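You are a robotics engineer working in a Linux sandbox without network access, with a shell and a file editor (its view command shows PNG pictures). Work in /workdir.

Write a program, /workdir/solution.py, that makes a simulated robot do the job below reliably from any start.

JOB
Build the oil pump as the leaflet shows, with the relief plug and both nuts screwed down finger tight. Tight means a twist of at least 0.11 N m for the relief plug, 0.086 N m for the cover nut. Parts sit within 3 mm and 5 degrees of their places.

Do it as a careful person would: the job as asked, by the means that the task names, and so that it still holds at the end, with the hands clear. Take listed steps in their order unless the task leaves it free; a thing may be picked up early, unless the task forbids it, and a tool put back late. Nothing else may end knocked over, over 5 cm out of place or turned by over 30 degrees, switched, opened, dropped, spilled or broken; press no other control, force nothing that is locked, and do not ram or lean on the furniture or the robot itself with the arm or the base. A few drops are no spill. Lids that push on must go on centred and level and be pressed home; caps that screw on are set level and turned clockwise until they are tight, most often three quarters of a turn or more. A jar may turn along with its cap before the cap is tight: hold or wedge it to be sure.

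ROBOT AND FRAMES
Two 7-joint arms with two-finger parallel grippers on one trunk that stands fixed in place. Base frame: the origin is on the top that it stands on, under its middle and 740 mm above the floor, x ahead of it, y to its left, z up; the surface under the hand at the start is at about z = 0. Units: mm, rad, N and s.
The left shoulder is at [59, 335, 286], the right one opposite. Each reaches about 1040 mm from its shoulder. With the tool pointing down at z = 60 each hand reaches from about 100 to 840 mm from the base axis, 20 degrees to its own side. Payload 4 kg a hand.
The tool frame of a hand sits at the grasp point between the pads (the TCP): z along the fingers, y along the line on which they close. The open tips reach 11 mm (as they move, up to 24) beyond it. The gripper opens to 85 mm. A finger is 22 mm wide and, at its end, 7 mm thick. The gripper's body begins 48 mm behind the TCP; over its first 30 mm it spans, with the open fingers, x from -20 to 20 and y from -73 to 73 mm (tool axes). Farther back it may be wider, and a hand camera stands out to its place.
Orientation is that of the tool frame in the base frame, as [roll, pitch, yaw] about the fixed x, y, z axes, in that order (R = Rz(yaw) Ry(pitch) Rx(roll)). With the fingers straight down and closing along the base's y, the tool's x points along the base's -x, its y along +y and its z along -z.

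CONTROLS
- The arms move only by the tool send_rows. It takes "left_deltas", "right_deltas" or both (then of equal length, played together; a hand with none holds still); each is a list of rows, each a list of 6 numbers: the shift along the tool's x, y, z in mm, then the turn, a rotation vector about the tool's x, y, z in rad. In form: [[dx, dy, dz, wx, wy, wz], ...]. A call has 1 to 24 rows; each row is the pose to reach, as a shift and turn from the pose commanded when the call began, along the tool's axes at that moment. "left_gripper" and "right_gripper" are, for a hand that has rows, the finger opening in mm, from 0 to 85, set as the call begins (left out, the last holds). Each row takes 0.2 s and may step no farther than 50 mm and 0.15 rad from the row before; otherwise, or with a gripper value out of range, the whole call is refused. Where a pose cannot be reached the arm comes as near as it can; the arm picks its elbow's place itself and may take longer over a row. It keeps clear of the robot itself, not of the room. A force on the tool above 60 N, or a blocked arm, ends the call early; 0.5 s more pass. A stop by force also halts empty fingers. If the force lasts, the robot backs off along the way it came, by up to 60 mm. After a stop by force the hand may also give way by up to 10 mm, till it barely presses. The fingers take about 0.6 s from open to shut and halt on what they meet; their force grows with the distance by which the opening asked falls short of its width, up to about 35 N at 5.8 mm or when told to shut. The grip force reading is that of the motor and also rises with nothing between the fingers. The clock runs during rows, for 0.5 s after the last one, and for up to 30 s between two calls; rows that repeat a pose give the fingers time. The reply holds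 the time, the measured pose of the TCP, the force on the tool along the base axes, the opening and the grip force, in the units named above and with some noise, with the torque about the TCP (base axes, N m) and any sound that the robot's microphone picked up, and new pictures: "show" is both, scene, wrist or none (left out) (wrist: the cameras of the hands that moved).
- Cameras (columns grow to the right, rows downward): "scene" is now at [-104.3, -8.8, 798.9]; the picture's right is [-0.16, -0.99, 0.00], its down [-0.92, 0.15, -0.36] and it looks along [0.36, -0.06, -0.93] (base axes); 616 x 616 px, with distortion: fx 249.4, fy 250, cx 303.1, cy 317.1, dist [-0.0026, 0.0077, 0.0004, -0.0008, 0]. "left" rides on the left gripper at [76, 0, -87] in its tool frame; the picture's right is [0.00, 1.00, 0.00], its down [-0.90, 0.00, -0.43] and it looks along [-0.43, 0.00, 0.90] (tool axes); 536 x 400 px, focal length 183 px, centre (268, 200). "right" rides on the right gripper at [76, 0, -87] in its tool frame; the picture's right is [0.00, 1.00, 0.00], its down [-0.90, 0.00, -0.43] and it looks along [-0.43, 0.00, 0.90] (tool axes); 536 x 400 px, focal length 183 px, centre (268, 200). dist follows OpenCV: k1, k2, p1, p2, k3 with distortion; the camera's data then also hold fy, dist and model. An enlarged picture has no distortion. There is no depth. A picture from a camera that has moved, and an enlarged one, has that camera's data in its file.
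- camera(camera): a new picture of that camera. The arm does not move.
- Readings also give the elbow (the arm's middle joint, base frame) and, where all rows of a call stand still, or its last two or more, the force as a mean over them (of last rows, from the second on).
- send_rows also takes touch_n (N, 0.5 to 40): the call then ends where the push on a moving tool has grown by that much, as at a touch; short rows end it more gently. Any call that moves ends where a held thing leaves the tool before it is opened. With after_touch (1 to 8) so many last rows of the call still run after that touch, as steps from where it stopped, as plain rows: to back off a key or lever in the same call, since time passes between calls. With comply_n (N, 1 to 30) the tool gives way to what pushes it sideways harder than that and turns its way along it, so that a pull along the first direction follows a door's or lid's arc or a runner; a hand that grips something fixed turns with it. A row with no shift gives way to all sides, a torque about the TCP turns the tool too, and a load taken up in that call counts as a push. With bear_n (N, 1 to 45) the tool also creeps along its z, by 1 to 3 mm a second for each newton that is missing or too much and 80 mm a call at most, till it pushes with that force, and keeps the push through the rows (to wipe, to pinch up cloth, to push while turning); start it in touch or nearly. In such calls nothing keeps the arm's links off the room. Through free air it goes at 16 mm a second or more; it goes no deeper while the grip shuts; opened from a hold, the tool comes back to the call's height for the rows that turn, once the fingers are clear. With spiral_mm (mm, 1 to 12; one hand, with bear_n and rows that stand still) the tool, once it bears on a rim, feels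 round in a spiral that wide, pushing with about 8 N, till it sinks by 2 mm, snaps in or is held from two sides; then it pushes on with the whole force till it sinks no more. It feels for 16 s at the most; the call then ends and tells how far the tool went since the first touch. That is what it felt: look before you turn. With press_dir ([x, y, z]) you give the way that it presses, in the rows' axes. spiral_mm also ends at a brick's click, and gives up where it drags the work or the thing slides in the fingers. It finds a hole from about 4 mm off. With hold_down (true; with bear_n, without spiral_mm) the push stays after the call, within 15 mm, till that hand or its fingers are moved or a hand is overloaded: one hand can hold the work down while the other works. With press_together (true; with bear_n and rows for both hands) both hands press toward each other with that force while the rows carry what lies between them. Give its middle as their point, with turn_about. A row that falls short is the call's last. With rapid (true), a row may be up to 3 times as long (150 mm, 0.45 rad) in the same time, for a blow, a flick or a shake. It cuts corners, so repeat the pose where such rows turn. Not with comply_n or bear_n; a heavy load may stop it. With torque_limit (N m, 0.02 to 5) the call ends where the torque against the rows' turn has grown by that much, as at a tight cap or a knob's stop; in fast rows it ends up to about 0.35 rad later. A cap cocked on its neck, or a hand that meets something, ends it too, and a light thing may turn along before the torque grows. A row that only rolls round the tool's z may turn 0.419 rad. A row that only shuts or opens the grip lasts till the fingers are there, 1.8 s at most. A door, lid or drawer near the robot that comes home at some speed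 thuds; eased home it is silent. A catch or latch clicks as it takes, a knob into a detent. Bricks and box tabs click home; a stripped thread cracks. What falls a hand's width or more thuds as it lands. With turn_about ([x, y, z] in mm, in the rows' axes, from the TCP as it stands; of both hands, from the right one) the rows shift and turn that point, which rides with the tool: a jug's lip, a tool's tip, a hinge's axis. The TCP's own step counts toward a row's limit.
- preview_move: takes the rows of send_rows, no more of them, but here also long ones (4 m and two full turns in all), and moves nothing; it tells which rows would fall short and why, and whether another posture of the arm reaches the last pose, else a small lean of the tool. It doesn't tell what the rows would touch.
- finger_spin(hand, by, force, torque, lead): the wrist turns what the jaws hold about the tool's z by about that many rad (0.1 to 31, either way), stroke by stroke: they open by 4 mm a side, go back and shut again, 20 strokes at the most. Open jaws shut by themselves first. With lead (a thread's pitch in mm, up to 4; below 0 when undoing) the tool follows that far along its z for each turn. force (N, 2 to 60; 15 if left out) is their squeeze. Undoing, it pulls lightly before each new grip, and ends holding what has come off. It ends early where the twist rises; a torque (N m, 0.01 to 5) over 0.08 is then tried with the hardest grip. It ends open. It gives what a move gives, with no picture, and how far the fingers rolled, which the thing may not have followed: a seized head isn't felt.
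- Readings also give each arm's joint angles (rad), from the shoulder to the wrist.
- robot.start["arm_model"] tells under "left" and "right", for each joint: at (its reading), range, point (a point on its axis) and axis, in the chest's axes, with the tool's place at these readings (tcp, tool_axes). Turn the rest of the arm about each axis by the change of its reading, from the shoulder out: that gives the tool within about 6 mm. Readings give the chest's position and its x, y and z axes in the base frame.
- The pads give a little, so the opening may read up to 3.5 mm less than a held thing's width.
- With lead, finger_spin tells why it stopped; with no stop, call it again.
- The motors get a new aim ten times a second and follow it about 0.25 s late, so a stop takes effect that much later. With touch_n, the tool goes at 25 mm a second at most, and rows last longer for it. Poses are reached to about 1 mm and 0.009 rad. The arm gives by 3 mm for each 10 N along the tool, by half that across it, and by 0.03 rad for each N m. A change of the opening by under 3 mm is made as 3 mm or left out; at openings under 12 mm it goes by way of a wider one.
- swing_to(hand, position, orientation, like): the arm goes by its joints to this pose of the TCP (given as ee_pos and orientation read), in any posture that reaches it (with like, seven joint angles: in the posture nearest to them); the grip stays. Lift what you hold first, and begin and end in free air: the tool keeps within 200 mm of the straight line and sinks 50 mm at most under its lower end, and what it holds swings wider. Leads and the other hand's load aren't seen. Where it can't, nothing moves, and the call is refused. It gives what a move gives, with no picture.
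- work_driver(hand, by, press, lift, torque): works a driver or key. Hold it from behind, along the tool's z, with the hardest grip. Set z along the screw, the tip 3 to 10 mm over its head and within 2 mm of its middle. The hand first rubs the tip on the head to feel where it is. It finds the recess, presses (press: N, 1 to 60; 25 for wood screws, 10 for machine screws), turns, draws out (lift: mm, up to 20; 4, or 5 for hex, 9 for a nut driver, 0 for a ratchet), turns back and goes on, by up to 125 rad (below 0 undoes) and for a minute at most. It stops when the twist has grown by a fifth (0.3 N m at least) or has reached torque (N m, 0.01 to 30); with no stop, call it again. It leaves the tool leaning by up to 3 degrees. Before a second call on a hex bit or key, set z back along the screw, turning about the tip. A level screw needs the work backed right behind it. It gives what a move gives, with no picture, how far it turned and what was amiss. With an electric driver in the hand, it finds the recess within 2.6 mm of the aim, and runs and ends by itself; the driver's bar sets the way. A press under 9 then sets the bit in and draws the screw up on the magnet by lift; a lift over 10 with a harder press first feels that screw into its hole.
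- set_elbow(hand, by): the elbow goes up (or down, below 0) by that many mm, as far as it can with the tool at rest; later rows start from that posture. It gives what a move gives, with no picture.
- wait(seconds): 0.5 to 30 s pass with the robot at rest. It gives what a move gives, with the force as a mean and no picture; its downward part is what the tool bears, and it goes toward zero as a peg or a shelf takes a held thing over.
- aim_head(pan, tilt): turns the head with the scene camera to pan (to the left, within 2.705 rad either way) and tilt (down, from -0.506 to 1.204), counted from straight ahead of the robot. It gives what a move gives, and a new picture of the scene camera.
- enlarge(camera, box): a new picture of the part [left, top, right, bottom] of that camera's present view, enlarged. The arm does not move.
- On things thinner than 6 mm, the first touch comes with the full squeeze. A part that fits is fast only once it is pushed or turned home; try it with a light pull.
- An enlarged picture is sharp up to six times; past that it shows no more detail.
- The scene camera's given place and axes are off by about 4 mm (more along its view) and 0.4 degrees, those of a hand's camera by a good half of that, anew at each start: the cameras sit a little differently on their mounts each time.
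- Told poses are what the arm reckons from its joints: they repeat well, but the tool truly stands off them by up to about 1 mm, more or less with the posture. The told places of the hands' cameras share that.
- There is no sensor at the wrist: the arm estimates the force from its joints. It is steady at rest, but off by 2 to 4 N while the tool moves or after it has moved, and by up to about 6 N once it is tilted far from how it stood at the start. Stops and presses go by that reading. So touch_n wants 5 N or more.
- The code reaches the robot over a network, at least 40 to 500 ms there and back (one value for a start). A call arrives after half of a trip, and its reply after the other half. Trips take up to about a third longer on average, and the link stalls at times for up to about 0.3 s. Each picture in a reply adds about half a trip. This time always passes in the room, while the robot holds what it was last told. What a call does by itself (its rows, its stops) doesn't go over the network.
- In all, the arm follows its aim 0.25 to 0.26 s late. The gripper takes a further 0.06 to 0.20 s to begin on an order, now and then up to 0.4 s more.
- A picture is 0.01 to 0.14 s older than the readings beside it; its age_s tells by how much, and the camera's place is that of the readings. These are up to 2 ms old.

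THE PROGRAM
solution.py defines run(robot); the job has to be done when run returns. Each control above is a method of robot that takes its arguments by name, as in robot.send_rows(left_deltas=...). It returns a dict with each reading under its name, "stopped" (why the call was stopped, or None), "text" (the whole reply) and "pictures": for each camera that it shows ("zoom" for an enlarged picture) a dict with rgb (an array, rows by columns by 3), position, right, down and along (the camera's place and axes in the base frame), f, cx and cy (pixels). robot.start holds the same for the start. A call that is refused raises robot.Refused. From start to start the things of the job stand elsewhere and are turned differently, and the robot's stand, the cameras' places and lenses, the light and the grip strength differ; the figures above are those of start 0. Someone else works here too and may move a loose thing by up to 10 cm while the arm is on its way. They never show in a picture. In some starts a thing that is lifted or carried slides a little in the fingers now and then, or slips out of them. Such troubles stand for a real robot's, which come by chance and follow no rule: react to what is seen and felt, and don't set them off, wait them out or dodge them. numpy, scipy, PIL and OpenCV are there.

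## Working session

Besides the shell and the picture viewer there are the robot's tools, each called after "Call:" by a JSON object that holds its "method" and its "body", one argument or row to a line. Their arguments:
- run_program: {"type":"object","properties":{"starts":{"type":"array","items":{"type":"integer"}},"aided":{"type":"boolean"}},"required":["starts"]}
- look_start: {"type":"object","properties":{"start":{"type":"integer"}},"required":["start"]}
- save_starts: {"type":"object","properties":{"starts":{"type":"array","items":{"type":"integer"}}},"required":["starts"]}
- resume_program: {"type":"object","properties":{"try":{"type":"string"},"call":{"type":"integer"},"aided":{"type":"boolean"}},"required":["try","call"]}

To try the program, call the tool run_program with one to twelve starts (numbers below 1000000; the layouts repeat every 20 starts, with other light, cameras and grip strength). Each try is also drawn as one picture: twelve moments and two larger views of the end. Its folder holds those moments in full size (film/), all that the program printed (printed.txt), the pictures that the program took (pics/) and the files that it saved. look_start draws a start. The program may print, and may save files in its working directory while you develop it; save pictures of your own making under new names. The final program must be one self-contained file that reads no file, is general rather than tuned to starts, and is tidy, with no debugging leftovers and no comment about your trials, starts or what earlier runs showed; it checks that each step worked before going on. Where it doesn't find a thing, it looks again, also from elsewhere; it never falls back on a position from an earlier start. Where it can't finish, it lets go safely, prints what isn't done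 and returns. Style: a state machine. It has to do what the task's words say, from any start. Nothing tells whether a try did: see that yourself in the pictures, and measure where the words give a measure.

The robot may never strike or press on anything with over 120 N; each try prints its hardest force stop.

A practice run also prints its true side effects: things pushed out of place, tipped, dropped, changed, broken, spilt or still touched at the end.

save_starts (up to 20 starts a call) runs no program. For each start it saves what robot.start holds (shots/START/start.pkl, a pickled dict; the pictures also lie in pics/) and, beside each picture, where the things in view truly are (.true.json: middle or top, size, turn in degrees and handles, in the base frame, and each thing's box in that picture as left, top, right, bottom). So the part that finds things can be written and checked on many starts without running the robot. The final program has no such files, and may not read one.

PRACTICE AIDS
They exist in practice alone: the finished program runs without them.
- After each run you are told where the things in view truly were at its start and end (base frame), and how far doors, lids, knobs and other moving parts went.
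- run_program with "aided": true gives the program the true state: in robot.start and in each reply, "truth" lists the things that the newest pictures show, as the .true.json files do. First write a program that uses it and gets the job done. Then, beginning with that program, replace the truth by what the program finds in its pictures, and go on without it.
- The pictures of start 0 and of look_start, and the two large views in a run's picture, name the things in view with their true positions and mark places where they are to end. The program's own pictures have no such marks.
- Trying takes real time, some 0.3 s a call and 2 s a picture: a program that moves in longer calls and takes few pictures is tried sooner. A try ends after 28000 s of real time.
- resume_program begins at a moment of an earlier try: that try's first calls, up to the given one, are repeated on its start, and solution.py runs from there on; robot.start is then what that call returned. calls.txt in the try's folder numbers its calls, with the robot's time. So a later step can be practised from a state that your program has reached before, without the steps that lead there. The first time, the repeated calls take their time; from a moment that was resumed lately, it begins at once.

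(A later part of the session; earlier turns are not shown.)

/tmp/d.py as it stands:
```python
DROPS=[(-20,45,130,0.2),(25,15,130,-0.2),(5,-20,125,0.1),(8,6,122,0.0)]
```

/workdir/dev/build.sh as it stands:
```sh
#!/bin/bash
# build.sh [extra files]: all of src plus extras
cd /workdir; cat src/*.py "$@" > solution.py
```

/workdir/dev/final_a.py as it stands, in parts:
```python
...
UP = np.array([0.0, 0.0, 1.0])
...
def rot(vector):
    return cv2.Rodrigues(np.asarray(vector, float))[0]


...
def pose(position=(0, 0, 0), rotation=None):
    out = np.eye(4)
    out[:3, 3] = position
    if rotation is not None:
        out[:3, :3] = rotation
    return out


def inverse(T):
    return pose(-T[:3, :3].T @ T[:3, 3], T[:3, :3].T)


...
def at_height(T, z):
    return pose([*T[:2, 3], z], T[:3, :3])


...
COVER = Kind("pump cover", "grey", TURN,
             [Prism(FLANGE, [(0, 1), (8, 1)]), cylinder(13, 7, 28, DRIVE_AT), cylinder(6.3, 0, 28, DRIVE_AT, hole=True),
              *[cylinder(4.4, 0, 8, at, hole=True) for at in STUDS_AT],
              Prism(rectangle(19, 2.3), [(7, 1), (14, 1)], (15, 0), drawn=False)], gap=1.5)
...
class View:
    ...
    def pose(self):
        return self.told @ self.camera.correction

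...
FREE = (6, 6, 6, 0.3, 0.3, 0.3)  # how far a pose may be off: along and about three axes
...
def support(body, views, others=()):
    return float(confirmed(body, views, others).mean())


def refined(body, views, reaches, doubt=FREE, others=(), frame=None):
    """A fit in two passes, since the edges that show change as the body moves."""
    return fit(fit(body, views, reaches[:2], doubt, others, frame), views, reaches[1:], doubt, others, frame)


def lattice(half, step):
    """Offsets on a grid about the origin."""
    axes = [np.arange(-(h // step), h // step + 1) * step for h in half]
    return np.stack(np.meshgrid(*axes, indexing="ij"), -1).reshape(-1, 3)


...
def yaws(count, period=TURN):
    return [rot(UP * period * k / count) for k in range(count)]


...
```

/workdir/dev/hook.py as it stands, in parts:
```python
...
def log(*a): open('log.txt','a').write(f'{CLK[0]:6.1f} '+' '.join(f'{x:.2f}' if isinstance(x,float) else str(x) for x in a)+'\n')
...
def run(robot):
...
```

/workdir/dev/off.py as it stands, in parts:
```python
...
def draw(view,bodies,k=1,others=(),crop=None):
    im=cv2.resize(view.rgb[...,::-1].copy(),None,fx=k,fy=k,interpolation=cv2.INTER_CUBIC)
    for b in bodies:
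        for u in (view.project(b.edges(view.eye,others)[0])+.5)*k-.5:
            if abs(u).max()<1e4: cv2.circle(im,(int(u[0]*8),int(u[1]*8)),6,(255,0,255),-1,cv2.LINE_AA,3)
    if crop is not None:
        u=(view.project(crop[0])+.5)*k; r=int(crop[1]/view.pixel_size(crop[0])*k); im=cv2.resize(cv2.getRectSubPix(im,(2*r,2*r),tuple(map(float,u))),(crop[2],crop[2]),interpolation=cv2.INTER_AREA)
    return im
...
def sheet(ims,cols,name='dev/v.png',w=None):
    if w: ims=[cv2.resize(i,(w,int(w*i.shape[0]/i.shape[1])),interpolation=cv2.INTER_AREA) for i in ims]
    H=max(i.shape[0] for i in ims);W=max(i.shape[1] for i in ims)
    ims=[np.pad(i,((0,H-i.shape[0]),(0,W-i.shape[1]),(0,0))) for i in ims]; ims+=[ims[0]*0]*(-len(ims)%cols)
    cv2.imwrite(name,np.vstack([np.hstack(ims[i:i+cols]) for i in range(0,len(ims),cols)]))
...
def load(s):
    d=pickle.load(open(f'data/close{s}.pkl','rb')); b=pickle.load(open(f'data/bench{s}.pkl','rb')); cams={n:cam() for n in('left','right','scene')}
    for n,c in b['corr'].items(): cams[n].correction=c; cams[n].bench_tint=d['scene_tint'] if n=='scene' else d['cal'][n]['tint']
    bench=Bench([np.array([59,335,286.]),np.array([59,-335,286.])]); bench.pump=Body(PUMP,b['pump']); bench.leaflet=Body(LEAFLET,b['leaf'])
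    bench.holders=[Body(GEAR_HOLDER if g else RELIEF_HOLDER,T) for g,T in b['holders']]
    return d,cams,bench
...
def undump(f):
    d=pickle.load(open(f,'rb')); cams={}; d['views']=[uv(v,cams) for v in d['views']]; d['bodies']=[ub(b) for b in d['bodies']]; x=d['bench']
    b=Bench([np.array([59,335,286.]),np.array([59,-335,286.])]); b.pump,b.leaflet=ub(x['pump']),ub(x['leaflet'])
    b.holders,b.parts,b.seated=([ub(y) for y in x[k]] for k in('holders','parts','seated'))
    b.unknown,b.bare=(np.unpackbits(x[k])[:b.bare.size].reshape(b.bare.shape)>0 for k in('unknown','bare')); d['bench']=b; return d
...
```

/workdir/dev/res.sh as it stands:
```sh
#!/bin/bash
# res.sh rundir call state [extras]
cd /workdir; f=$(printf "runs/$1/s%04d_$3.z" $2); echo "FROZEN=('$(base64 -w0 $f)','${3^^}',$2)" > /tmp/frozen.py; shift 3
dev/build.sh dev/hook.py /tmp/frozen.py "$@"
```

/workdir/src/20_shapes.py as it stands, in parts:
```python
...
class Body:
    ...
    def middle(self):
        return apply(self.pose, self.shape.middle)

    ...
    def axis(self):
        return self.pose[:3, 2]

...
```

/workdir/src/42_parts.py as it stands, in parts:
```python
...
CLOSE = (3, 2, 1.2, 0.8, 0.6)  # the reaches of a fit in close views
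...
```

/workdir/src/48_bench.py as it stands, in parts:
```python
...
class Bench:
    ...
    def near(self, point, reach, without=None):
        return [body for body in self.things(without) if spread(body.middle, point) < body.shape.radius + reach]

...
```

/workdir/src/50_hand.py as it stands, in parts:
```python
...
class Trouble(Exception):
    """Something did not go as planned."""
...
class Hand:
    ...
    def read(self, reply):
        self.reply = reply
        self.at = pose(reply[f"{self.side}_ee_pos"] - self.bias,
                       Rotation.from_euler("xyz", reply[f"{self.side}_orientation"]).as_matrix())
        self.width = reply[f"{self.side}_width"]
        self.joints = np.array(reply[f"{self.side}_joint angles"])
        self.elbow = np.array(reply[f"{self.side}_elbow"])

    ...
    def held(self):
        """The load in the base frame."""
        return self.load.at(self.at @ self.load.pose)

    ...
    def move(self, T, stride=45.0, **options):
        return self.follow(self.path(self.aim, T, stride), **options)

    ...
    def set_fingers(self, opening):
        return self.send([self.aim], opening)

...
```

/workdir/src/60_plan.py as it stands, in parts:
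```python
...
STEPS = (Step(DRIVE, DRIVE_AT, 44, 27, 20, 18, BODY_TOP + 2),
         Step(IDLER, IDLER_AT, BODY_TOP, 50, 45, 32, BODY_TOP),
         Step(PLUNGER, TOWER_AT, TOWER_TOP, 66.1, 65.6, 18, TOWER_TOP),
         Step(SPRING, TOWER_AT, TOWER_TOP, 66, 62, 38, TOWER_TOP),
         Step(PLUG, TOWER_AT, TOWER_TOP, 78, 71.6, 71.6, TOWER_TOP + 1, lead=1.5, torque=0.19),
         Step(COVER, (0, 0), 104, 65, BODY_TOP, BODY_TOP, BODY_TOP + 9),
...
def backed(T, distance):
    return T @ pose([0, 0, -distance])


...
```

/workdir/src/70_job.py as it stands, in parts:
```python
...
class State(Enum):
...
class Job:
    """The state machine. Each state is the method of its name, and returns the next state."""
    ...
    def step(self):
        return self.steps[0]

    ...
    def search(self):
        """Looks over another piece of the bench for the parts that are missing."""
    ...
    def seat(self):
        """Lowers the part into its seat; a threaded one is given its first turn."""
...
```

View /workdir/dev/v.png

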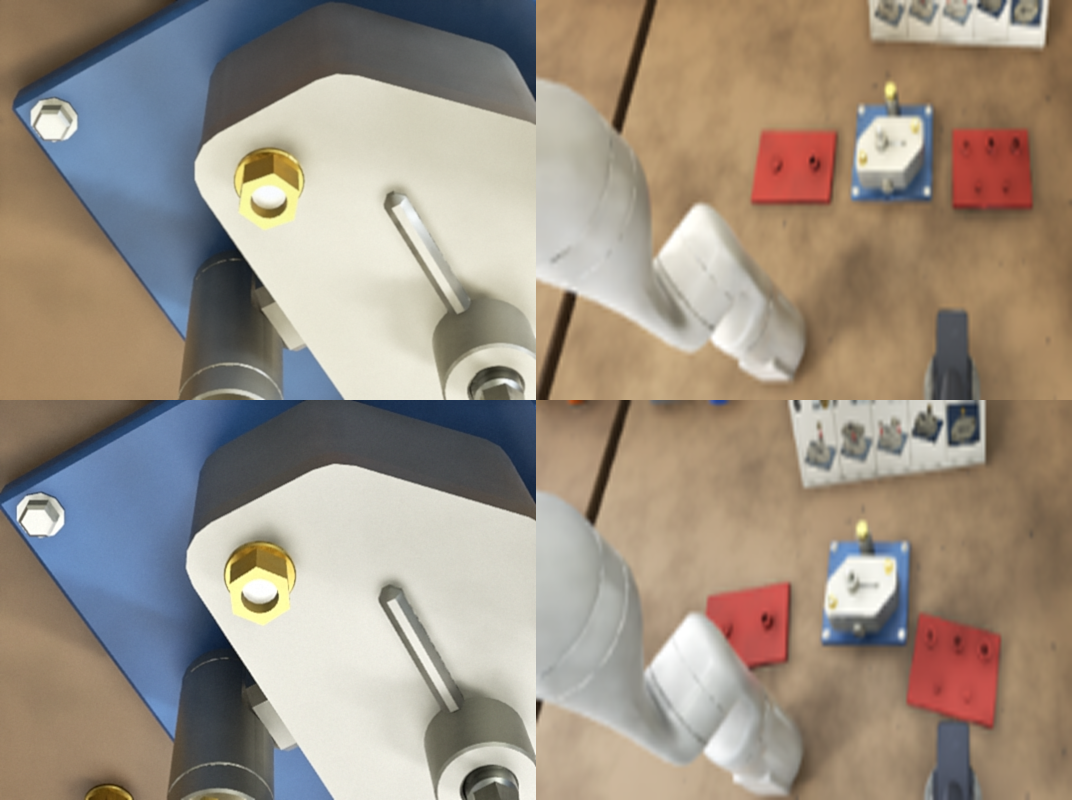

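```bash
cd /workdir && for s in 289 273 275; do echo == $s; grep -E "TROUBLE|DRAG [a-z]|plan |!!| spot " runs/060_start$s/log.txt | awk '$1>280' | sed -e 's/  */ /g' -e "s/Trouble('the//" -e 's/hand was stopped on its way: stopped//' -e 's/; the comm.*//' | cut -c1-125; done
```

```text
== 289
 294.5 spot 40 plunger [76.57 48.6 12. ] 0.45 -> plunger [75.62 44.4 10. ] t0 0.73
 294.5 plan left seat gear [333.73 229.88 43. ] t0 lean 15.00 w 12 26.00 tips 41.08
 366.3 plan left seat gear [379.77 399.78 12.5 ] t0 lean 15.00 w 38.40 52.40 tips 14.97
 373.8 TROUBLE grasp  idler gear is not where it was')
 407.2 spot 49 gear [437.63 404.01 25. ] 0.78 -> gear [438.72 404.16 12.5 ] t0 0.64
 407.2 plan left seat gear [438.72 404.16 12.5 ] t0 lean 15.00 w 38.40 52.40 tips 14.97
 447.8 plan left STAGE plunger [75.62 44.4 10. ] t0 lean 30.00 w 14 28.00 tips 4.57
 495.9 spot 58 plunger [ 220. -160. 10.] 2.00 -> plunger [ 219.58 -160.09 10. ] t0 0.72
 495.9 plan left seat plunger [ 219.58 -160.09 10. ] t0 lean 0.00 w 14 28.00 tips 14.50
 533.5 plan left seat spring [314.63 119.7 16. ] t0 lean 0.00 w 13 27.00 tips 20.00
 564.6 plan left STAGE plug [265.7 175.79 22.4 ] t0 lean 15.00 w 22 36.00 tips 5.52
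 616.5 spot 71 plug [ 220. -160. 10.4] 2.00 -> plug [ 219.47 -160.79 10.4 ] t0 0.71
 616.5 plan left seat plug [ 219.47 -160.79 10.4 ] t0 lean 0.00 w 22 36.00 tips 10.60
 634.0 TROUBLE carry  left  in row 15 (left hand): the held thing left the tool
 662.0 TROUBLE check  relief plug is not in its seat')
 700.7 spot 78 plunger [289.72 122.49 12. ] 1.00 -> plug [291.72 118.48 10.4 ] t180 0.58
 700.7 plan left STAGE plug [291.72 118.48 10.4 ] t180 lean 45.00 w 22 36.00 tips 2.79
 751.9 spot 83 plug [ 220. -160. 14.26] 2.00 -> plug [ 222.41 -152.61 11.07] t90 0.66
 751.9 plan left STAGE plug [ 222.41 -152.61 11.07] t90 lean 30.19 w 25.40 39.40 tips 3.57
 776.4 TROUBLE carry  left  in row 16 (left hand): the held thing left the tool
 811.7 spot 88 plunger [ 218.87 -158.42 12. ] 0.79 -> plug [ 219.78 -157.71 11.04] t90 0.68
 811.7 plan right STAGE plug [ 219.78 -157.71 11.04] t90 lean 14.83 w 25.40 39.40 tips 4.38
 852.9 spot 93 plug [ 260. -160. 11.] 2.00 -> plug [ 259.49 -159.72 11.09] t90 0.71
 852.9 plan left STAGE plug [ 259.49 -159.72 11.09] t90 lean 60.32 w 25.40 39.40 tips 3.82
 889.7 TROUBLE carry  left  in row 9 (left hand): the held thing left the tool
 926.8 spot 98 plunger [ 211.52 -168.55 12. ] 0.77 -> plug [ 211.91 -168.69 10.4 ] t180 0.71
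 926.8 plan left STAGE plug [ 211.91 -168.69 10.4 ] t180 lean 45.00 w 22 36.00 tips 3.85
 996.6 spot 103 plug [ 300. -160. 14.82] 2.00 -> plug [ 305.35 -151.6 11.1 ] t90 0.57
 996.6 plan left STAGE plug [ 305.35 -151.6 11.1 ] t90 lean 30.45 w 25.40 39.40 tips 3.57
1044.3 spot 108 plug [ 220. -160. 10.4] 2.00 -> plug [ 219.91 -160.51 10.4 ] t0 0.72
1044.3 plan left seat plug [ 219.91 -160.51 10.4 ] t0 lean 0.00 w 22 36.00 tips 10.60
1223.3 plan left seat cover [350.5 531.19 14. ] t0 lean 15.00 w 26 40.00 tips 11.77
1274.6 plan right seat nut [283.56 -78.73 6. ] t0 lean 0.00 w 13.10 27.10 tips 3.35
1520.4 plan right STAGE nut [100.24 199.6 7.65] t102 lean 3.27 w 16.80 30.80 tips -0.34
1538.9 TROUBLE carry  right  in row 18 (right hand): the held thing left the tool
1580.8 spot 125 plunger [234.82 -9.55 12. ] 0.89 -> nut [234.96 -9.22 16. ] t0 0.80
1580.8 plan right seat nut [234.96 -9.22 16. ] t0 lean 0.00 w 13.10 27.10 tips 3.35
== 273
 281.4 spot 42 spring [ 452.79 -422.36 15. ] 0.95 -> spring [ 446.26 -416.75 26. ] t0 0.83
 305.5 spot 45 plunger [ 575.62 -387.67 12. ] 0.82 -> nut [ 582.22 -391.17 6. ] t0 0.75
 341.6 spot 52 plunger [ 613.57 -417.56 12. ] 0.75 -> plug [ 613.48 -417.41 10.4 ] t0 0.79
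 364.5 spot 59 gear [ 774.63 -296.88 25. ] 0.67 -> None 
 398.4 spot 65 gear [ 152.5 -219.92 25. ] 0.75 -> gear [ 151.88 -218.6 43. ] t0 0.73
 398.4 plan left seat gear [ 151.88 -218.6 43. ] t0 lean 0.00 w 12 26.00 tips 42.00
 463.4 plan left seat gear [193.47 -56.09 12.5 ] t0 lean 0.00 w 38.40 52.40 tips 16.50
 476.1 TROUBLE grasp  fingers did not close on the idler gear')
 514.3 spot 76 gear [277.51 -75.85 25. ] 0.88 -> gear [280.65 -76.09 12.5 ] t0 0.71
 514.3 plan right seat gear [280.65 -76.09 12.5 ] t0 lean 0.00 w 38.40 52.40 tips 15.00
 562.2 plan left seat plunger [ 226.13 -253.98 10. ] t0 lean 0.00 w 14 28.00 tips 14.50
 614.0 plan right seat spring [ 446.26 -416.75 26. ] t0 lean 0.00 w 13 27.00 tips 20.00
 669.3 plan right seat plug [ 613.48 -417.41 10.4 ] t0 lean 0.00 w 22 36.00 tips 10.60
 689.4 TROUBLE carry  right  in row 6 (right hand): the held thing left the tool
 722.9 spot 100 plunger [ 554.5 -339.52 12. ] 0.95 -> plug [ 554.25 -339.59 10.4 ] t180 0.72
 722.9 plan right STAGE plug [ 554.25 -339.59 10.4 ] t180 lean 45.00 w 22 36.00 tips 3.85
 772.0 spot 109 plug [ 620. -480. 14.82] 2.00 -> plug [ 616.79 -474.02 11.04] t90 0.73
 772.0 plan right STAGE plug [ 616.79 -474.02 11.04] t90 lean 30.23 w 25.40 39.40 tips 3.57
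 813.2 spot 114 plug [ 620. -480. 10.4] 2.00 -> plug [ 619.99 -480.18 10.4 ] t0 0.78
 813.2 plan right seat plug [ 619.99 -480.18 10.4 ] t0 lean 0.00 w 22 36.00 tips 10.60
 984.3 plan right seat cover [179.75 132.61 14. ] t0 lean 0.00 w 26 40.00 tips 11.50
1037.1 plan right seat nut [ 582.22 -391.17 6. ] t0 lean 0.00 w 13.10 27.10 tips 3.35
1276.1 plan right STAGE nut [ 335.55 -259.59 18. ] t0 lean 15.00 w 16.80 30.80 tips 3.58
1325.2 spot 137 nut [ 500. -280. 6.] 2.00 -> nut [ 500.38 -280.83 6. ] t0 0.80
1325.2 plan right seat nut [ 500.38 -280.83 6. ] t0 lean 0.00 w 13.10 27.10 tips 3.35
== 275
 324.9 spot 50 spring [361.94 -17.87 28. ] 1.00 -> None 
 342.1 spot 53 spring [362.15 78.13 28. ] 1.00 -> None 
 364.1 spot 56 spring [274.92 -29.69 28. ] 1.00 -> spring [272.58 -26.4 28. ] t0 0.78
 364.1 plan right seat gear [348.02 113.33 55. ] t0 lean 0.00 w 12 26.00 tips 42.00
 400.4 plan right seat gear [192.66 271.07 12.5 ] t0 lean 0.00 w 38.40 52.40 tips 15.00
 445.4 plan right seat plunger [214.2 15.1 10. ] t0 lean 0.00 w 14 28.00 tips 14.50
 483.7 plan right seat spring [272.58 -26.4 28. ] t0 lean 0.00 w 13 27.00 tips 21.50
 519.6 plan left STAGE plug [ 507.86 -168.44 10.4 ] t180 lean 45.00 w 16 30.00 tips -6.96
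 580.5 spot 77 plug [460. 200. 14.08] 2.00 -> plug [465.23 202.14 11.12] t90 0.63
 580.5 plan left STAGE plug [465.23 202.14 11.12] t90 lean 60.14 w 25.40 39.40 tips 3.82
 625.0 spot 82 plug [460. 200. 10.4] 2.00 -> plug [460.61 200.89 10.4 ] t0 0.75
 625.0 plan left seat plug [460.61 200.89 10.4 ] t0 lean 0.00 w 22 36.00 tips 10.60
 794.0 plan left seat cover [543.8 296.61 14. ] t0 lean 0.00 w 26 40.00 tips 11.50
 841.9 plan left STAGE nut [ 437.64 -226.39 17.58] t101 lean 34.33 w 16.80 30.80 tips 4.59
 891.3 spot 95 nut [460. 200. 8.4] 2.00 -> nut [459.52 196.34 7.55] t100 0.64
 891.3 plan left STAGE nut [459.52 196.34 7.55] t100 lean 55.34 w 16.80 30.80 tips -9.20
 936.3 spot 100 nut [460. 200. 9.76] 2.00 -> nut [461.67 206.79 6. ] t0 0.77
 936.3 plan left seat nut [461.67 206.79 6. ] t0 lean 0.00 w 13.10 27.10 tips 3.35
1172.5 plan left seat nut [461.59 207.1 5.92] t0 lean 0.24 w 13.10 27.10 tips 3.35
1172.5 DRAG cover nut left
1237.2 spot 107 nut [377.75 -12.27 18. ] 2.00 -> nut [357.87 4.93 18. ] t0 0.74
1237.2 plan left seat nut [461.59 207.1 5.92] t0 lean 0.24 w 13.10 27.10 tips 3.35
1237.2 DRAG cover nut right
1293.5 spot 110 nut [375.2 -12.4 18. ] 2.00 -> nut [379.37 -12.52 18. ] t0 0.73
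1293.5 plan right STAGE nut [379.37 -12.52 18. ] t0 lean 0.00 w 13.10 22.10 tips 3.35
1338.5 spot 115 nut [460. -40. 6.] 2.00 -> nut [460.66 -39.15 6. ] t0 0.76
1338.5 plan right seat nut [460.66 -39.15 6. ] t0 lean 0.00 w 13.10 27.10 tips 3.35
```

```bash
cd /workdir && cat > dev/t34.py <<'EOF'
import glob,re,collections
tot=collections.Counter(); dr=collections.Counter(); per=[]
for f in sorted(glob.glob('runs/04[5-9]_*/log.txt')+glob.glob('runs/05[0-49]_*/log.txt')+glob.glob('runs/06*/log.txt')):
    key=None; n=d=0
    for l in open(f):
        m=re.search(r'plan \w+ (\w+) (\w+) \[.*\] t(\d+) lean ([\d.]+) w ([\d.]+)',l)
        if m: key=(m[2],float(m[5]),m[1])
        if re.match(r'\s*[\d.]+ CARRY',l): tot[key]+=1; n+=1
        if 'TROUBLE carry' in l and 'left the tool' in l: dr[key]+=1; d+=1
    per.append((d,n))
for k in sorted(tot): print(k,dr[k],tot[k],'%.0f%%'%(100*dr[k]/tot[k]))
print(collections.Counter(d for d,n in per))
EOF
python3 dev/t34.py; for t in 634 776 889 1538; do awk -v t=$t '$1>t-14 && $1<=t+1' runs/060_start289/log.txt | grep -E "send|swing" | sed -e 's/  */ /g' | cut -c1-150; echo; done
```

```text
('cover', 26.0, 'seat') 7 78 9%
('gear', 12.0, 'STAGE') 0 4 0%
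('gear', 12.0, 'seat') 2 75 3%
('gear', 38.4, 'seat') 4 77 5%
('nut', 13.1, 'STAGE') 3 20 15%
('nut', 13.1, 'seat') 4 147 3%
('nut', 16.8, 'STAGE') 5 43 12%
('plug', 16.0, 'STAGE') 1 5 20%
('plug', 22.0, 'STAGE') 1 21 5%
('plug', 22.0, 'seat') 9 81 11%
('plug', 25.4, 'STAGE') 6 31 19%
('plunger', 14.0, 'STAGE') 2 41 5%
('plunger', 14.0, 'seat') 3 75 4%
('spring', 13.0, 'STAGE') 1 18 6%
('spring', 13.0, 'seat') 1 73 1%
Counter({0: 54, 2: 9, 1: 6, 3: 5, 6: 1, 4: 1})
 626.3 send 8 touch_n at [ 219.3 -160.8 35.1] err [-0.14 -0.1 -0.43] [-0.02 0.13 0.04] w 36.50 F [-0.7 1.4 0.9] 
 627.8 send 1 at [ 219.3 -160.8 35.3] err [-0.14 -0.1 -0.63] [-0.02 0.13 0.04] w 21.90 F [-0.9 1.4 1.3] 
 634.0 send 21 foot [ 29.81 62.16 104.62] err [-29.71 3.87 -18.62] [-0.2 -0.12 3.38] w 0.00 F [ 0.5 0.8 -0.1] stopped in row 15 (left hand): the held 

 768.7 send 8 touch_n at [ 208.3 -148.5 30.3] err [-0.54 0.77 -0.18] [-0.02 -0.29 0.21] w 39.70 F [ 0.1 0. -0.2] 
 770.1 send 1 at [ 208.3 -148.5 30.3] err [-0.54 0.77 -0.18] [-0.02 -0.29 0.21] w 25.10 F [ 0.2 0. -0.2] 
 776.4 send 16 foot [373.9 25.92 25.34] err [-0.57 -0.84 0.65] [-0.12 -0.32 1.78] w 0.00 F [-0.6 -0.7 -0.5] stopped in row 16 (left hand): the held th

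 883.5 send 8 touch_n at [ 241.5 -159.1 23.5] err [-0.35 -0.33 0.85] [ 0.21 -0.06 -0.11] w 40.00 F [1.2 1.2 0.9] 
 884.8 send 1 at [ 241.5 -159.1 23.7] err [-0.18 -0.33 0.75] [ 0.21 -0.06 -0.11] w 25.10 F [1.1 1.3 1. ] 
 889.7 send 21 foot [390.38 48.39 31.09] err [ -5.4 4.7 -15.23] [-11.27 40.44 18.34] w 0.00 F [ 0.6 -0.1 0.8] stopped in row 9 (left hand): the held t

1530.5 send 8 touch_n at [101.73 199.92 28.4 ] err [0.28 0.18 0.28] [ 0.03 0.04 -0.07] w 31.30 F [ 0.8 -1.1 1.3] 
1531.9 send 1 at [101.73 200.02 28.4 ] err [0.25 0.28 0.28] [-0.09 0.04 -0.07] w 16.70 F [ 0.8 -1.1 1.3] 
1538.9 send 18 foot [228.36 39.82 53.77] err [0.13 0.46 0.36] [ 0.12 -0.24 -0.19] w 0.00 F [-1. -0.6 -1.1] stopped in row 18 (right hand): the held th
```

```bash
cd /workdir && cat dev/off.py; cat dev/t24.py; for d in runs/056_start246 runs/057_start246; do echo $d; grep -E "DROPPED|spot .*cover" $d/log.txt | sed -e 's/  */ /g' | cut -c1-120 | head -12; done; grep -h -B1 -A14 "CARRY pump cover" runs/0[45]*/log.txt runs/06*/log.txt | grep "left the tool\|the held thing" | grep send | sed -e 's/  */ /g' | cut -c1-60
```

```text
"""offline helpers"""
import pickle,glob,time,types,sys
for f in sorted(glob.glob('src/*.py')): exec(compile(open(f).read(),f,'exec'))
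def cam(lens=None):
    c=Camera.__new__(Camera); c.correction=np.eye(4); c.bench_tint=np.zeros(2); c.lens=lens; return c
def draw(view,bodies,k=1,others=(),crop=None):
    im=cv2.resize(view.rgb[...,::-1].copy(),None,fx=k,fy=k,interpolation=cv2.INTER_CUBIC)
    for b in bodies:
        for u in (view.project(b.edges(view.eye,others)[0])+.5)*k-.5:
            if abs(u).max()<1e4: cv2.circle(im,(int(u[0]*8),int(u[1]*8)),6,(255,0,255),-1,cv2.LINE_AA,3)
    if crop is not None:
        u=(view.project(crop[0])+.5)*k; r=int(crop[1]/view.pixel_size(crop[0])*k); im=cv2.resize(cv2.getRectSubPix(im,(2*r,2*r),tuple(map(float,u))),(crop[2],crop[2]),interpolation=cv2.INTER_AREA)
    return im
PAL={'red':(0,0,255),'blue':(255,80,0),'brass':(0,255,255),'grey':(200,200,200),'bench':(40,70,100)}
def classes(view):
    im=np.zeros_like(view.rgb)
    for n,m in view.colours.items():
        if n in PAL: im[m]=PAL[n]
    return im
def sheet(ims,cols,name='dev/v.png',w=None):
    if w: ims=[cv2.resize(i,(w,int(w*i.shape[0]/i.shape[1])),interpolation=cv2.INTER_AREA) for i in ims]
    H=max(i.shape[0] for i in ims);W=max(i.shape[1] for i in ims)
    ims=[np.pad(i,((0,H-i.shape[0]),(0,W-i.shape[1]),(0,0))) for i in ims]; ims+=[ims[0]*0]*(-len(ims)%cols)
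    cv2.imwrite(name,np.vstack([np.hstack(ims[i:i+cols]) for i in range(0,len(ims),cols)]))
def label(im,t,y=14): return cv2.putText(np.ascontiguousarray(im),str(t),(3,y),0,.5,(255,255,255),1,cv2.LINE_AA)
def survey(s):
    d=pickle.load(open(f'data/survey{s}.pkl','rb')); c=cam(d['scene']); w=View(d['wide'],c)
    c.learn_bench(w,lattice((150,500,0),10)+[270,0,0])
    return d,c,w,[View(t,c) for t in d['tiles']]
def unpack(v,cams,opening=85):
    p,bits,name=v
    if name=='scene':
        w=View(p,cams[name]); w.clear=np.unpackbits(bits)[:w.clear.size].reshape(w.clear.shape)>0; return w
    w=View(p,cams[name],[apply(p['tool'],q) for q,_ in gripper_pieces(opening)[:11]])
    w.told[:3,3]=apply(p['tool'],[76,0,-87])
    return w
SETS=[2,3,4,5,6,9,10,11,12,13,14,18]
def load(s):
    d=pickle.load(open(f'data/close{s}.pkl','rb')); b=pickle.load(open(f'data/bench{s}.pkl','rb')); cams={n:cam() for n in('left','right','scene')}
    for n,c in b['corr'].items(): cams[n].correction=c; cams[n].bench_tint=d['scene_tint'] if n=='scene' else d['cal'][n]['tint']
    bench=Bench([np.array([59,335,286.]),np.array([59,-335,286.])]); bench.pump=Body(PUMP,b['pump']); bench.leaflet=Body(LEAFLET,b['leaf'])
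    bench.holders=[Body(GEAR_HOLDER if g else RELIEF_HOLDER,T) for g,T in b['holders']]
    return d,cams,bench
def ub(b): return b and Body(globals()[b[0]],b[1])
def uv(d,cams):
    c=cams.setdefault(d['cam'],cam()); c.correction=d['corr'].copy(); c.bench_tint=d['tint']; c.name=d['cam']
    v=View(dict(d['pic'],rgb=cv2.imdecode(d['png'],1)),c); v.told=d['told']; v.clear=np.unpackbits(d['clear'])[:v.clear.size].reshape(v.clear.shape)>0; v.n=d['n']; return v
def rundir(r,s=None): return sorted(glob.glob(f'runs/{int(r):03d}_start{s if s is not None else "*"}'))[0]
def undump(f):
    d=pickle.load(open(f,'rb')); cams={}; d['views']=[uv(v,cams) for v in d['views']]; d['bodies']=[ub(b) for b in d['bodies']]; x=d['bench']
    b=Bench([np.array([59,335,286.]),np.array([59,-335,286.])]); b.pump,b.leaflet=ub(x['pump']),ub(x['leaflet'])
    b.holders,b.parts,b.seated=([ub(y) for y in x[k]] for k in('holders','parts','seated'))
    b.unknown,b.bare=(np.unpackbits(x[k])[:b.bare.size].reshape(b.bare.shape)>0 for k in('unknown','bare')); d['bench']=b; return d
def get(r,s,n): return undump(glob.glob(f'{rundir(r,s)}/v{int(n):03d}_*.pkl')[0])
KINDS = (DRIVE, IDLER, PLUNGER, SPRING, PLUG, COVER, NUT)
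def nudge(T, six): return pose(T[:3, 3] + six[:3], rot(six[3:]) @ T[:3, :3])
exec(open('dev/off.py').read())
np.set_printoptions(precision=2,suppress=True,linewidth=200)
fs=sorted(glob.glob(sys.argv[1]+'/v*_rec.pkl'))
ims=[]
for f in [fs[int(k)] for k in sys.argv[2:]]:
    d=undump(f); p=d['bodies'][0]
    ims+=[label(draw(v,[p] if p else [],1),f[-12:-8]) for v in d['views'][:3]]
sheet(ims,3,w=400)
runs/056_start246
 631.1 spot 3 cover [383.84 232.88 8. ] 0.94 -> cover [386.84 231.6 14. ] t0 0.79
runs/057_start246
 442.2 DROPPED -20 45 130 0.20
 504.8 spot 7 cover [363.35 245.68 8. ] 0.99 -> cover [354.95 245.43 12.95] t168 0.50
 536.2 spot 10 cover [368.95 245.43 12.95] 2.00 -> cover [354.03 247.32 12.45] t164 0.82
 571.5 spot 13 cover [368.03 247.32 12.45] 2.00 -> cover [354.08 247.31 12.45] t164 0.79
 606.9 spot 16 cover [368.08 247.31 12.45] 2.00 -> cover [354.26 247.08 12.51] t165 0.82
 642.3 spot 19 cover [368.26 247.08 12.51] 2.00 -> cover [354.72 247.07 12.62] t166 0.77
 677.6 spot 22 cover [368.72 247.07 12.62] 2.00 -> cover [354.54 247.39 12.57] t165 0.76
 712.9 spot 25 cover [368.54 247.39 12.57] 2.00 -> cover [354.16 247.21 12.49] t165 0.83
 748.9 spot 28 cover [368.16 247.21 12.49] 2.00 -> cover [354.14 247.04 12.53] t165 0.81
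 784.7 spot 31 cover [368.14 247.04 12.53] 2.00 -> cover [353.8 247.18 12.46] t164 0.79
 820.5 spot 34 cover [367.8 247.18 12.46] 2.00 -> cover [354.19 247.1 12.48] t165 0.81
 856.2 spot 37 cover [368.19 247.1 12.48] 2.00 -> cover [354.06 247.29 12.48] t165 0.85
 717.9 send 20 foot [-284.96 118.52 55.03] err [306.1 40.74 
 799.7 send 19 foot [-45.95 106.84 134.6 ] err [ 95.4 77.22 
 769.7 send 14 foot [-146.85 124.33 83.77] err [ 31.18 -53.2
 673.5 send 18 foot [-35.34 67.05 130.16] err [ -1.49 73.13 
1002.9 send 14 foot [-228.34 248.97 35.94] err [ 129.15 -113
 680.9 send 20 foot [-234.76 217.95 51.71] err [-256.68 -193
 741.5 send 21 foot [-202.63 185.6 47.74] err [-190.48 -199.
```

```bash
cd /workdir && ls runs/060_start272/*seat.z && cat > dev/x_cover2.py <<'EOF'

def experiment(j):
    drops=list(DROPS); seat=Job.seat
    def dropping(self):
        if self.step.kind is not COVER or not drops: return seat(self)
        h=self.hand; x,y,z,turn=drops.pop(0)
        T=self.bench.pump.pose@pose([x,y,z],rot(UP*turn))
        h.move(at_height(h.held.pose,z)@inverse(h.load.pose),10); h.move(T@inverse(h.load.pose),10,rest=2)
        h.set_fingers(50); h.robot.wait(seconds=1.0); h.move(backed(h.aim,20),10); h.set_fingers(0); self.efforts=0
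        log('DROPPED',x,y,z,turn); raise Trouble('dropped on purpose')
    Job.seat=dropping
    sr=Job.search_round
    def short(self,point,first=()):
        sr(self,point,first); self.searches=[s for k,s in enumerate(self.searches) if k<3 or isinstance(s,Spot)]
    Job.search_round=short
    j.steps=[STEPS[5]]; j.state=State.SEAT; j.run()
EOF
echo "DROPS=[(25,-10,115,0.3),(-10,-35,115,0.1),(45,25,115,-0.4),(-55,5,115,0.2),(0,30,115,0.5),(20,-55,115,0.0),(10,8,112,0.3),(-80,-10,115,-0.3)]" > /tmp/d.py; c=$(ls runs/060_start272/*seat.z | sed -n 6p | sed 's/.*s0*\([0-9]*\)_seat.z/\1/'); echo $c; dev/res.sh 060_start272 $c seat /tmp/d.py dev/x_cover2.py
```

```text
runs/060_start272/s0137_seat.z
runs/060_start272/s0158_seat.z
runs/060_start272/s0180_seat.z
runs/060_start272/s0201_seat.z
runs/060_start272/s0221_seat.z
runs/060_start272/s0255_seat.z
runs/060_start272/s0277_seat.z
runs/060_start272/s0308_seat.z
255
```

Call:
{"method": "resume_program", "body": {
  "try": "060_start272",
  "call": 255
}}

```text
start 272: the program ran to its end; ended at 1222 s after 303 calls; force stops 0; side effects: none; picture: runs/061_start272/film.png
truly, at the start (base frame, mm): drive gear middle [184.0, 423.0, 43.0], turned 47.0 degrees; idler gear middle [474.0, 201.0, 13.0], turned 158.0 degrees; relief plunger middle [391.0, -201.0, 10.0], turned -115.0 degrees; relief spring middle [428.0, 30.0, 16.0], turned 164.0 degrees; pump cover middle [486.0, 366.0, 14.0], turned 158.0 degrees; relief plug middle [318.0, -188.0, 11.0], turned -68.0 degrees; cover nut middle [203.0, -149.0, 6.0], turned 102.0 degrees; cover nut middle [182.0, -45.0, 6.0], turned -123.0 degrees; leaflet middle [561.0, -88.0, 133.0], turned -88.0 degrees; pump gear holder middle [297.0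, 371.0, 13.0], turned -56.0 degrees; relief valve holder middle [298.0, -87.0, 11.0], turned -93.0 degrees; oil filter middle [680.0, 530.0, 55.0], turned -90.0 degrees; engine oil bottle middle [670.0, 650.0, 112.0], turned -82.0 degrees
truly, at the end (base frame, mm): drive gear middle [300.0, 147.0, 61.0], turned 23.0 degrees; idler gear middle [300.0, 113.0, 45.0], turned 175.0 degrees; relief spring middle [366.0, 130.0, 54.0], turned -163.0 degrees; pump cover middle [327.0, 117.0, 104.0], turned -58.0 degrees; relief plug middle [366.0, 130.0, 82.0], turned -42.0 degrees; cover nut middle [203.0, -149.0, 6.0], turned 102.0 degrees; cover nut middle [182.0, -45.0, 6.0], turned -123.0 degrees
Trouble: dropped on purpose
Trouble: the pump cover is not in its seat
Trouble: dropped on purpose
Trouble: the pump cover is not in its seat
Trouble: dropped on purpose
Trouble: the pump cover is not in its seat
Trouble: dropped on purpose
Trouble: the pump cover is not in its seat
Trouble: dropped on purpose
Trouble: the pump cover is not in its seat
Not done: pump cover.
clock 1222 views 65 real 702
```

```bash
cd /workdir && grep -E "DROPPED|spot .*cover|plan " runs/061_start272/log.txt | sed -e 's/  */ /g' | cut -c1-120; python3 dev/t24.py runs/061_start272 -1 -2
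```

```text
 606.0 DROPPED 25 -10 115 0.30
 676.5 spot 3 cover [212.89 69.79 8. ] 1.00 -> cover [216.6 66.1 22.16] t8 0.85
 676.5 plan left seat cover [216.6 66.1 22.16] t8 lean 7.57 w 26 40.00 tips 13.00
 704.1 DROPPED -10 -35 115 0.10
 768.0 spot 10 cover [155.7 84.99 8. ] 0.88 -> cover [161.75 88.53 12.45] t164 0.89
 768.0 plan right STAGE cover [161.75 88.53 12.45] t164 lean 29.65 w 80.20 85.00 tips -0.24
 824.8 spot 15 cover [ 260. -280. 69.47] 2.00 -> None 
 842.2 spot 20 cover [ 295.35 -306.57 8. ] 0.69 -> cover [ 295.14 -306.6 14. ] t0 0.72
 842.2 plan right seat cover [ 295.14 -306.6 14. ] t0 lean 0.00 w 26 40.00 tips 13.00
 869.2 DROPPED 45 25 115 -0.40
 934.1 spot 27 cover [211.97 68.25 8. ] 1.00 -> cover [219.64 60.47 22.52] t8 0.85
 934.1 plan left seat cover [219.64 60.47 22.52] t8 lean 7.88 w 26 40.00 tips 11.50
 961.3 DROPPED -55 5 115 0.20
1019.4 spot 34 cover [402.92 216.28 8. ] 1.00 -> cover [404.29 217.33 23.89] t15 0.82
1019.4 plan left seat cover [404.29 217.33 23.89] t15 lean 14.91 w 26 40.00 tips 11.50
1047.8 DROPPED 0 30 115 0.50
1129.1 spot 48 cover [390.92 178.55 8. ] 0.59 -> None 
1152.3 spot 51 cover [404.21 101.94 8. ] 0.57 -> None 
1170.3 spot 54 cover [786.27 272.26 8. ] 0.56 -> None 
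1190.6 spot 59 cover [299.91 160.2 69. ] 1.00 -> None 
1207.0 spot 62 cover [300.01 100.2 69. ] 1.00 -> None 
```

View /workdir/dev/v.png

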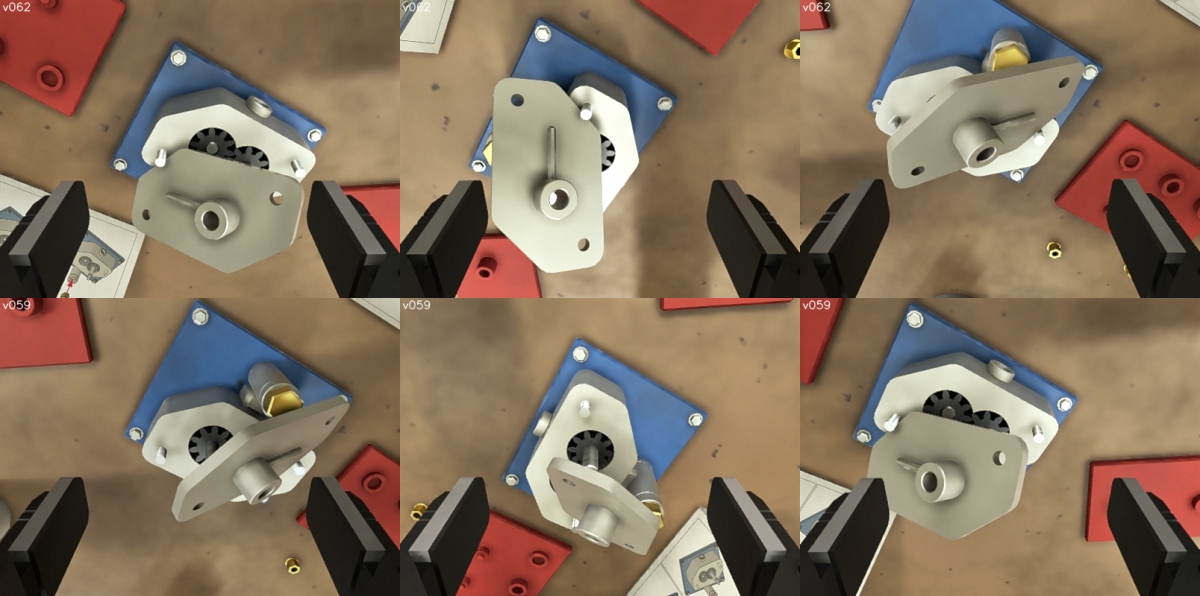

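```bash
cd /workdir && cat > dev/t35.py <<'EOF'
exec(open('dev/off.py').read())
np.set_printoptions(precision=2,suppress=True,linewidth=200)
ims=[]
for f in sys.argv[1:]:
    d=undump(f); views=d['views']; bench=d['bench']; kinds,middle,merit,reach=d['spot']; others=bench.near(middle,reach+60)
    t=time.time(); best=[]
    for tilt in (0.4,0.8):
        rots=[turn@rot([0,tilt,0])@spin for turn in yaws(8) for spin in yaws(24)]
        flat=lattice((reach,reach,0),6); offsets=np.concatenate([flat+UP*z for z in (0,11,60,70,80)])
        gs=search(COVER,rots,middle*[1,1,0],offsets,views,4.0,keep=6,colour='grey')
        t1=time.time()-t
        for k,g in enumerate(gs):
            p=refined(refined(g,views,(10,7,5,4),FREE,others),views,CLOSE,FREE,others); q=support(p,views,others); best.append((q,p))
            print(tilt,k,g.middle.round(),'->',p.middle.round(),'t%.0f'%np.degrees(np.arccos(p.axis[2])),'low %.0f'%p.lowest,'%.2f'%q)
        print(t1,time.time()-t)
    p=max(best,key=lambda e:e[0])[1]; ims+=[draw(v,[p]) for v in views]
sheet(ims,3,w=400)
EOF
python3 dev/t35.py runs/061_start272/v059_rec.pkl runs/061_start272/v062_rec.pkl
```

```text
0.4 0 [300. 130.  39.] -> [301. 130.  59.] t3 low 41 0.32
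0.4 1 [300. 130.  41.] -> [303. 130.  40.] t20 low 2 0.42
0.4 2 [300. 130.  44.] -> [302. 134.  54.] t16 low 24 0.28
0.4 3 [294. 124.  39.] -> [297. 126.  34.] t30 low -10 0.30
0.4 4 [300. 130.  39.] -> [300. 130.  63.] t0 low 49 0.47
0.4 5 [300. 130.  44.] -> [295. 131.  42.] t17 low 11 0.38
2.5493946075439453 3.055168867111206
0.8 0 [294. 130.  39.] -> [300. 130.  63.] t0 low 49 0.48
0.8 1 [294. 130.  39.] -> [300. 130.  63.] t0 low 49 0.47
0.8 2 [312. 148.  39.] -> [305. 147.  47.] t40 low 5 0.21
0.8 3 [294. 136.  61.] -> [296. 131.  63.] t44 low 7 0.25
0.8 4 [282. 136.  43.] -> [284. 131.  29.] t52 low -15 0.28
0.8 5 [282. 136.  53.] -> [285. 132.  56.] t52 low 2 0.24
5.4669225215911865 6.004845142364502
0.4 0 [330. 118. 106.] -> [327. 117. 103.] t41 low 55 0.82
0.4 1 [294. 130.  41.] -> [297. 131.  37.] t22 low -4 0.41
0.4 2 [294. 130.  40.] -> [297. 135.  48.] t13 low 24 0.34
0.4 3 [300. 130.  44.] -> [300. 130.  63.] t0 low 49 0.42
0.4 4 [300. 130.  44.] -> [300. 130.  63.] t0 low 49 0.40
0.4 5 [294. 124.  34.] -> [293. 130.  33.] t16 low 6 0.27
2.6167471408843994 3.19240665435791
0.8 0 [294. 130.  39.] -> [300. 130.  63.] t1 low 48 0.46
0.8 1 [294. 136.  50.] -> [295. 131.  54.] t45 low 16 0.24
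0.8 2 [300. 130.  39.] -> [300. 130.  63.] t0 low 49 0.42
0.8 3 [324. 112. 113.] -> [327. 117. 103.] t41 low 55 0.82
0.8 4 [294. 118.  57.] -> [294. 116.  62.] t51 low 14 0.24
0.8 5 [294. 130.  50.] -> [301. 131.  44.] t64 low -1 0.25
5.799061298370361 6.380554676055908
```

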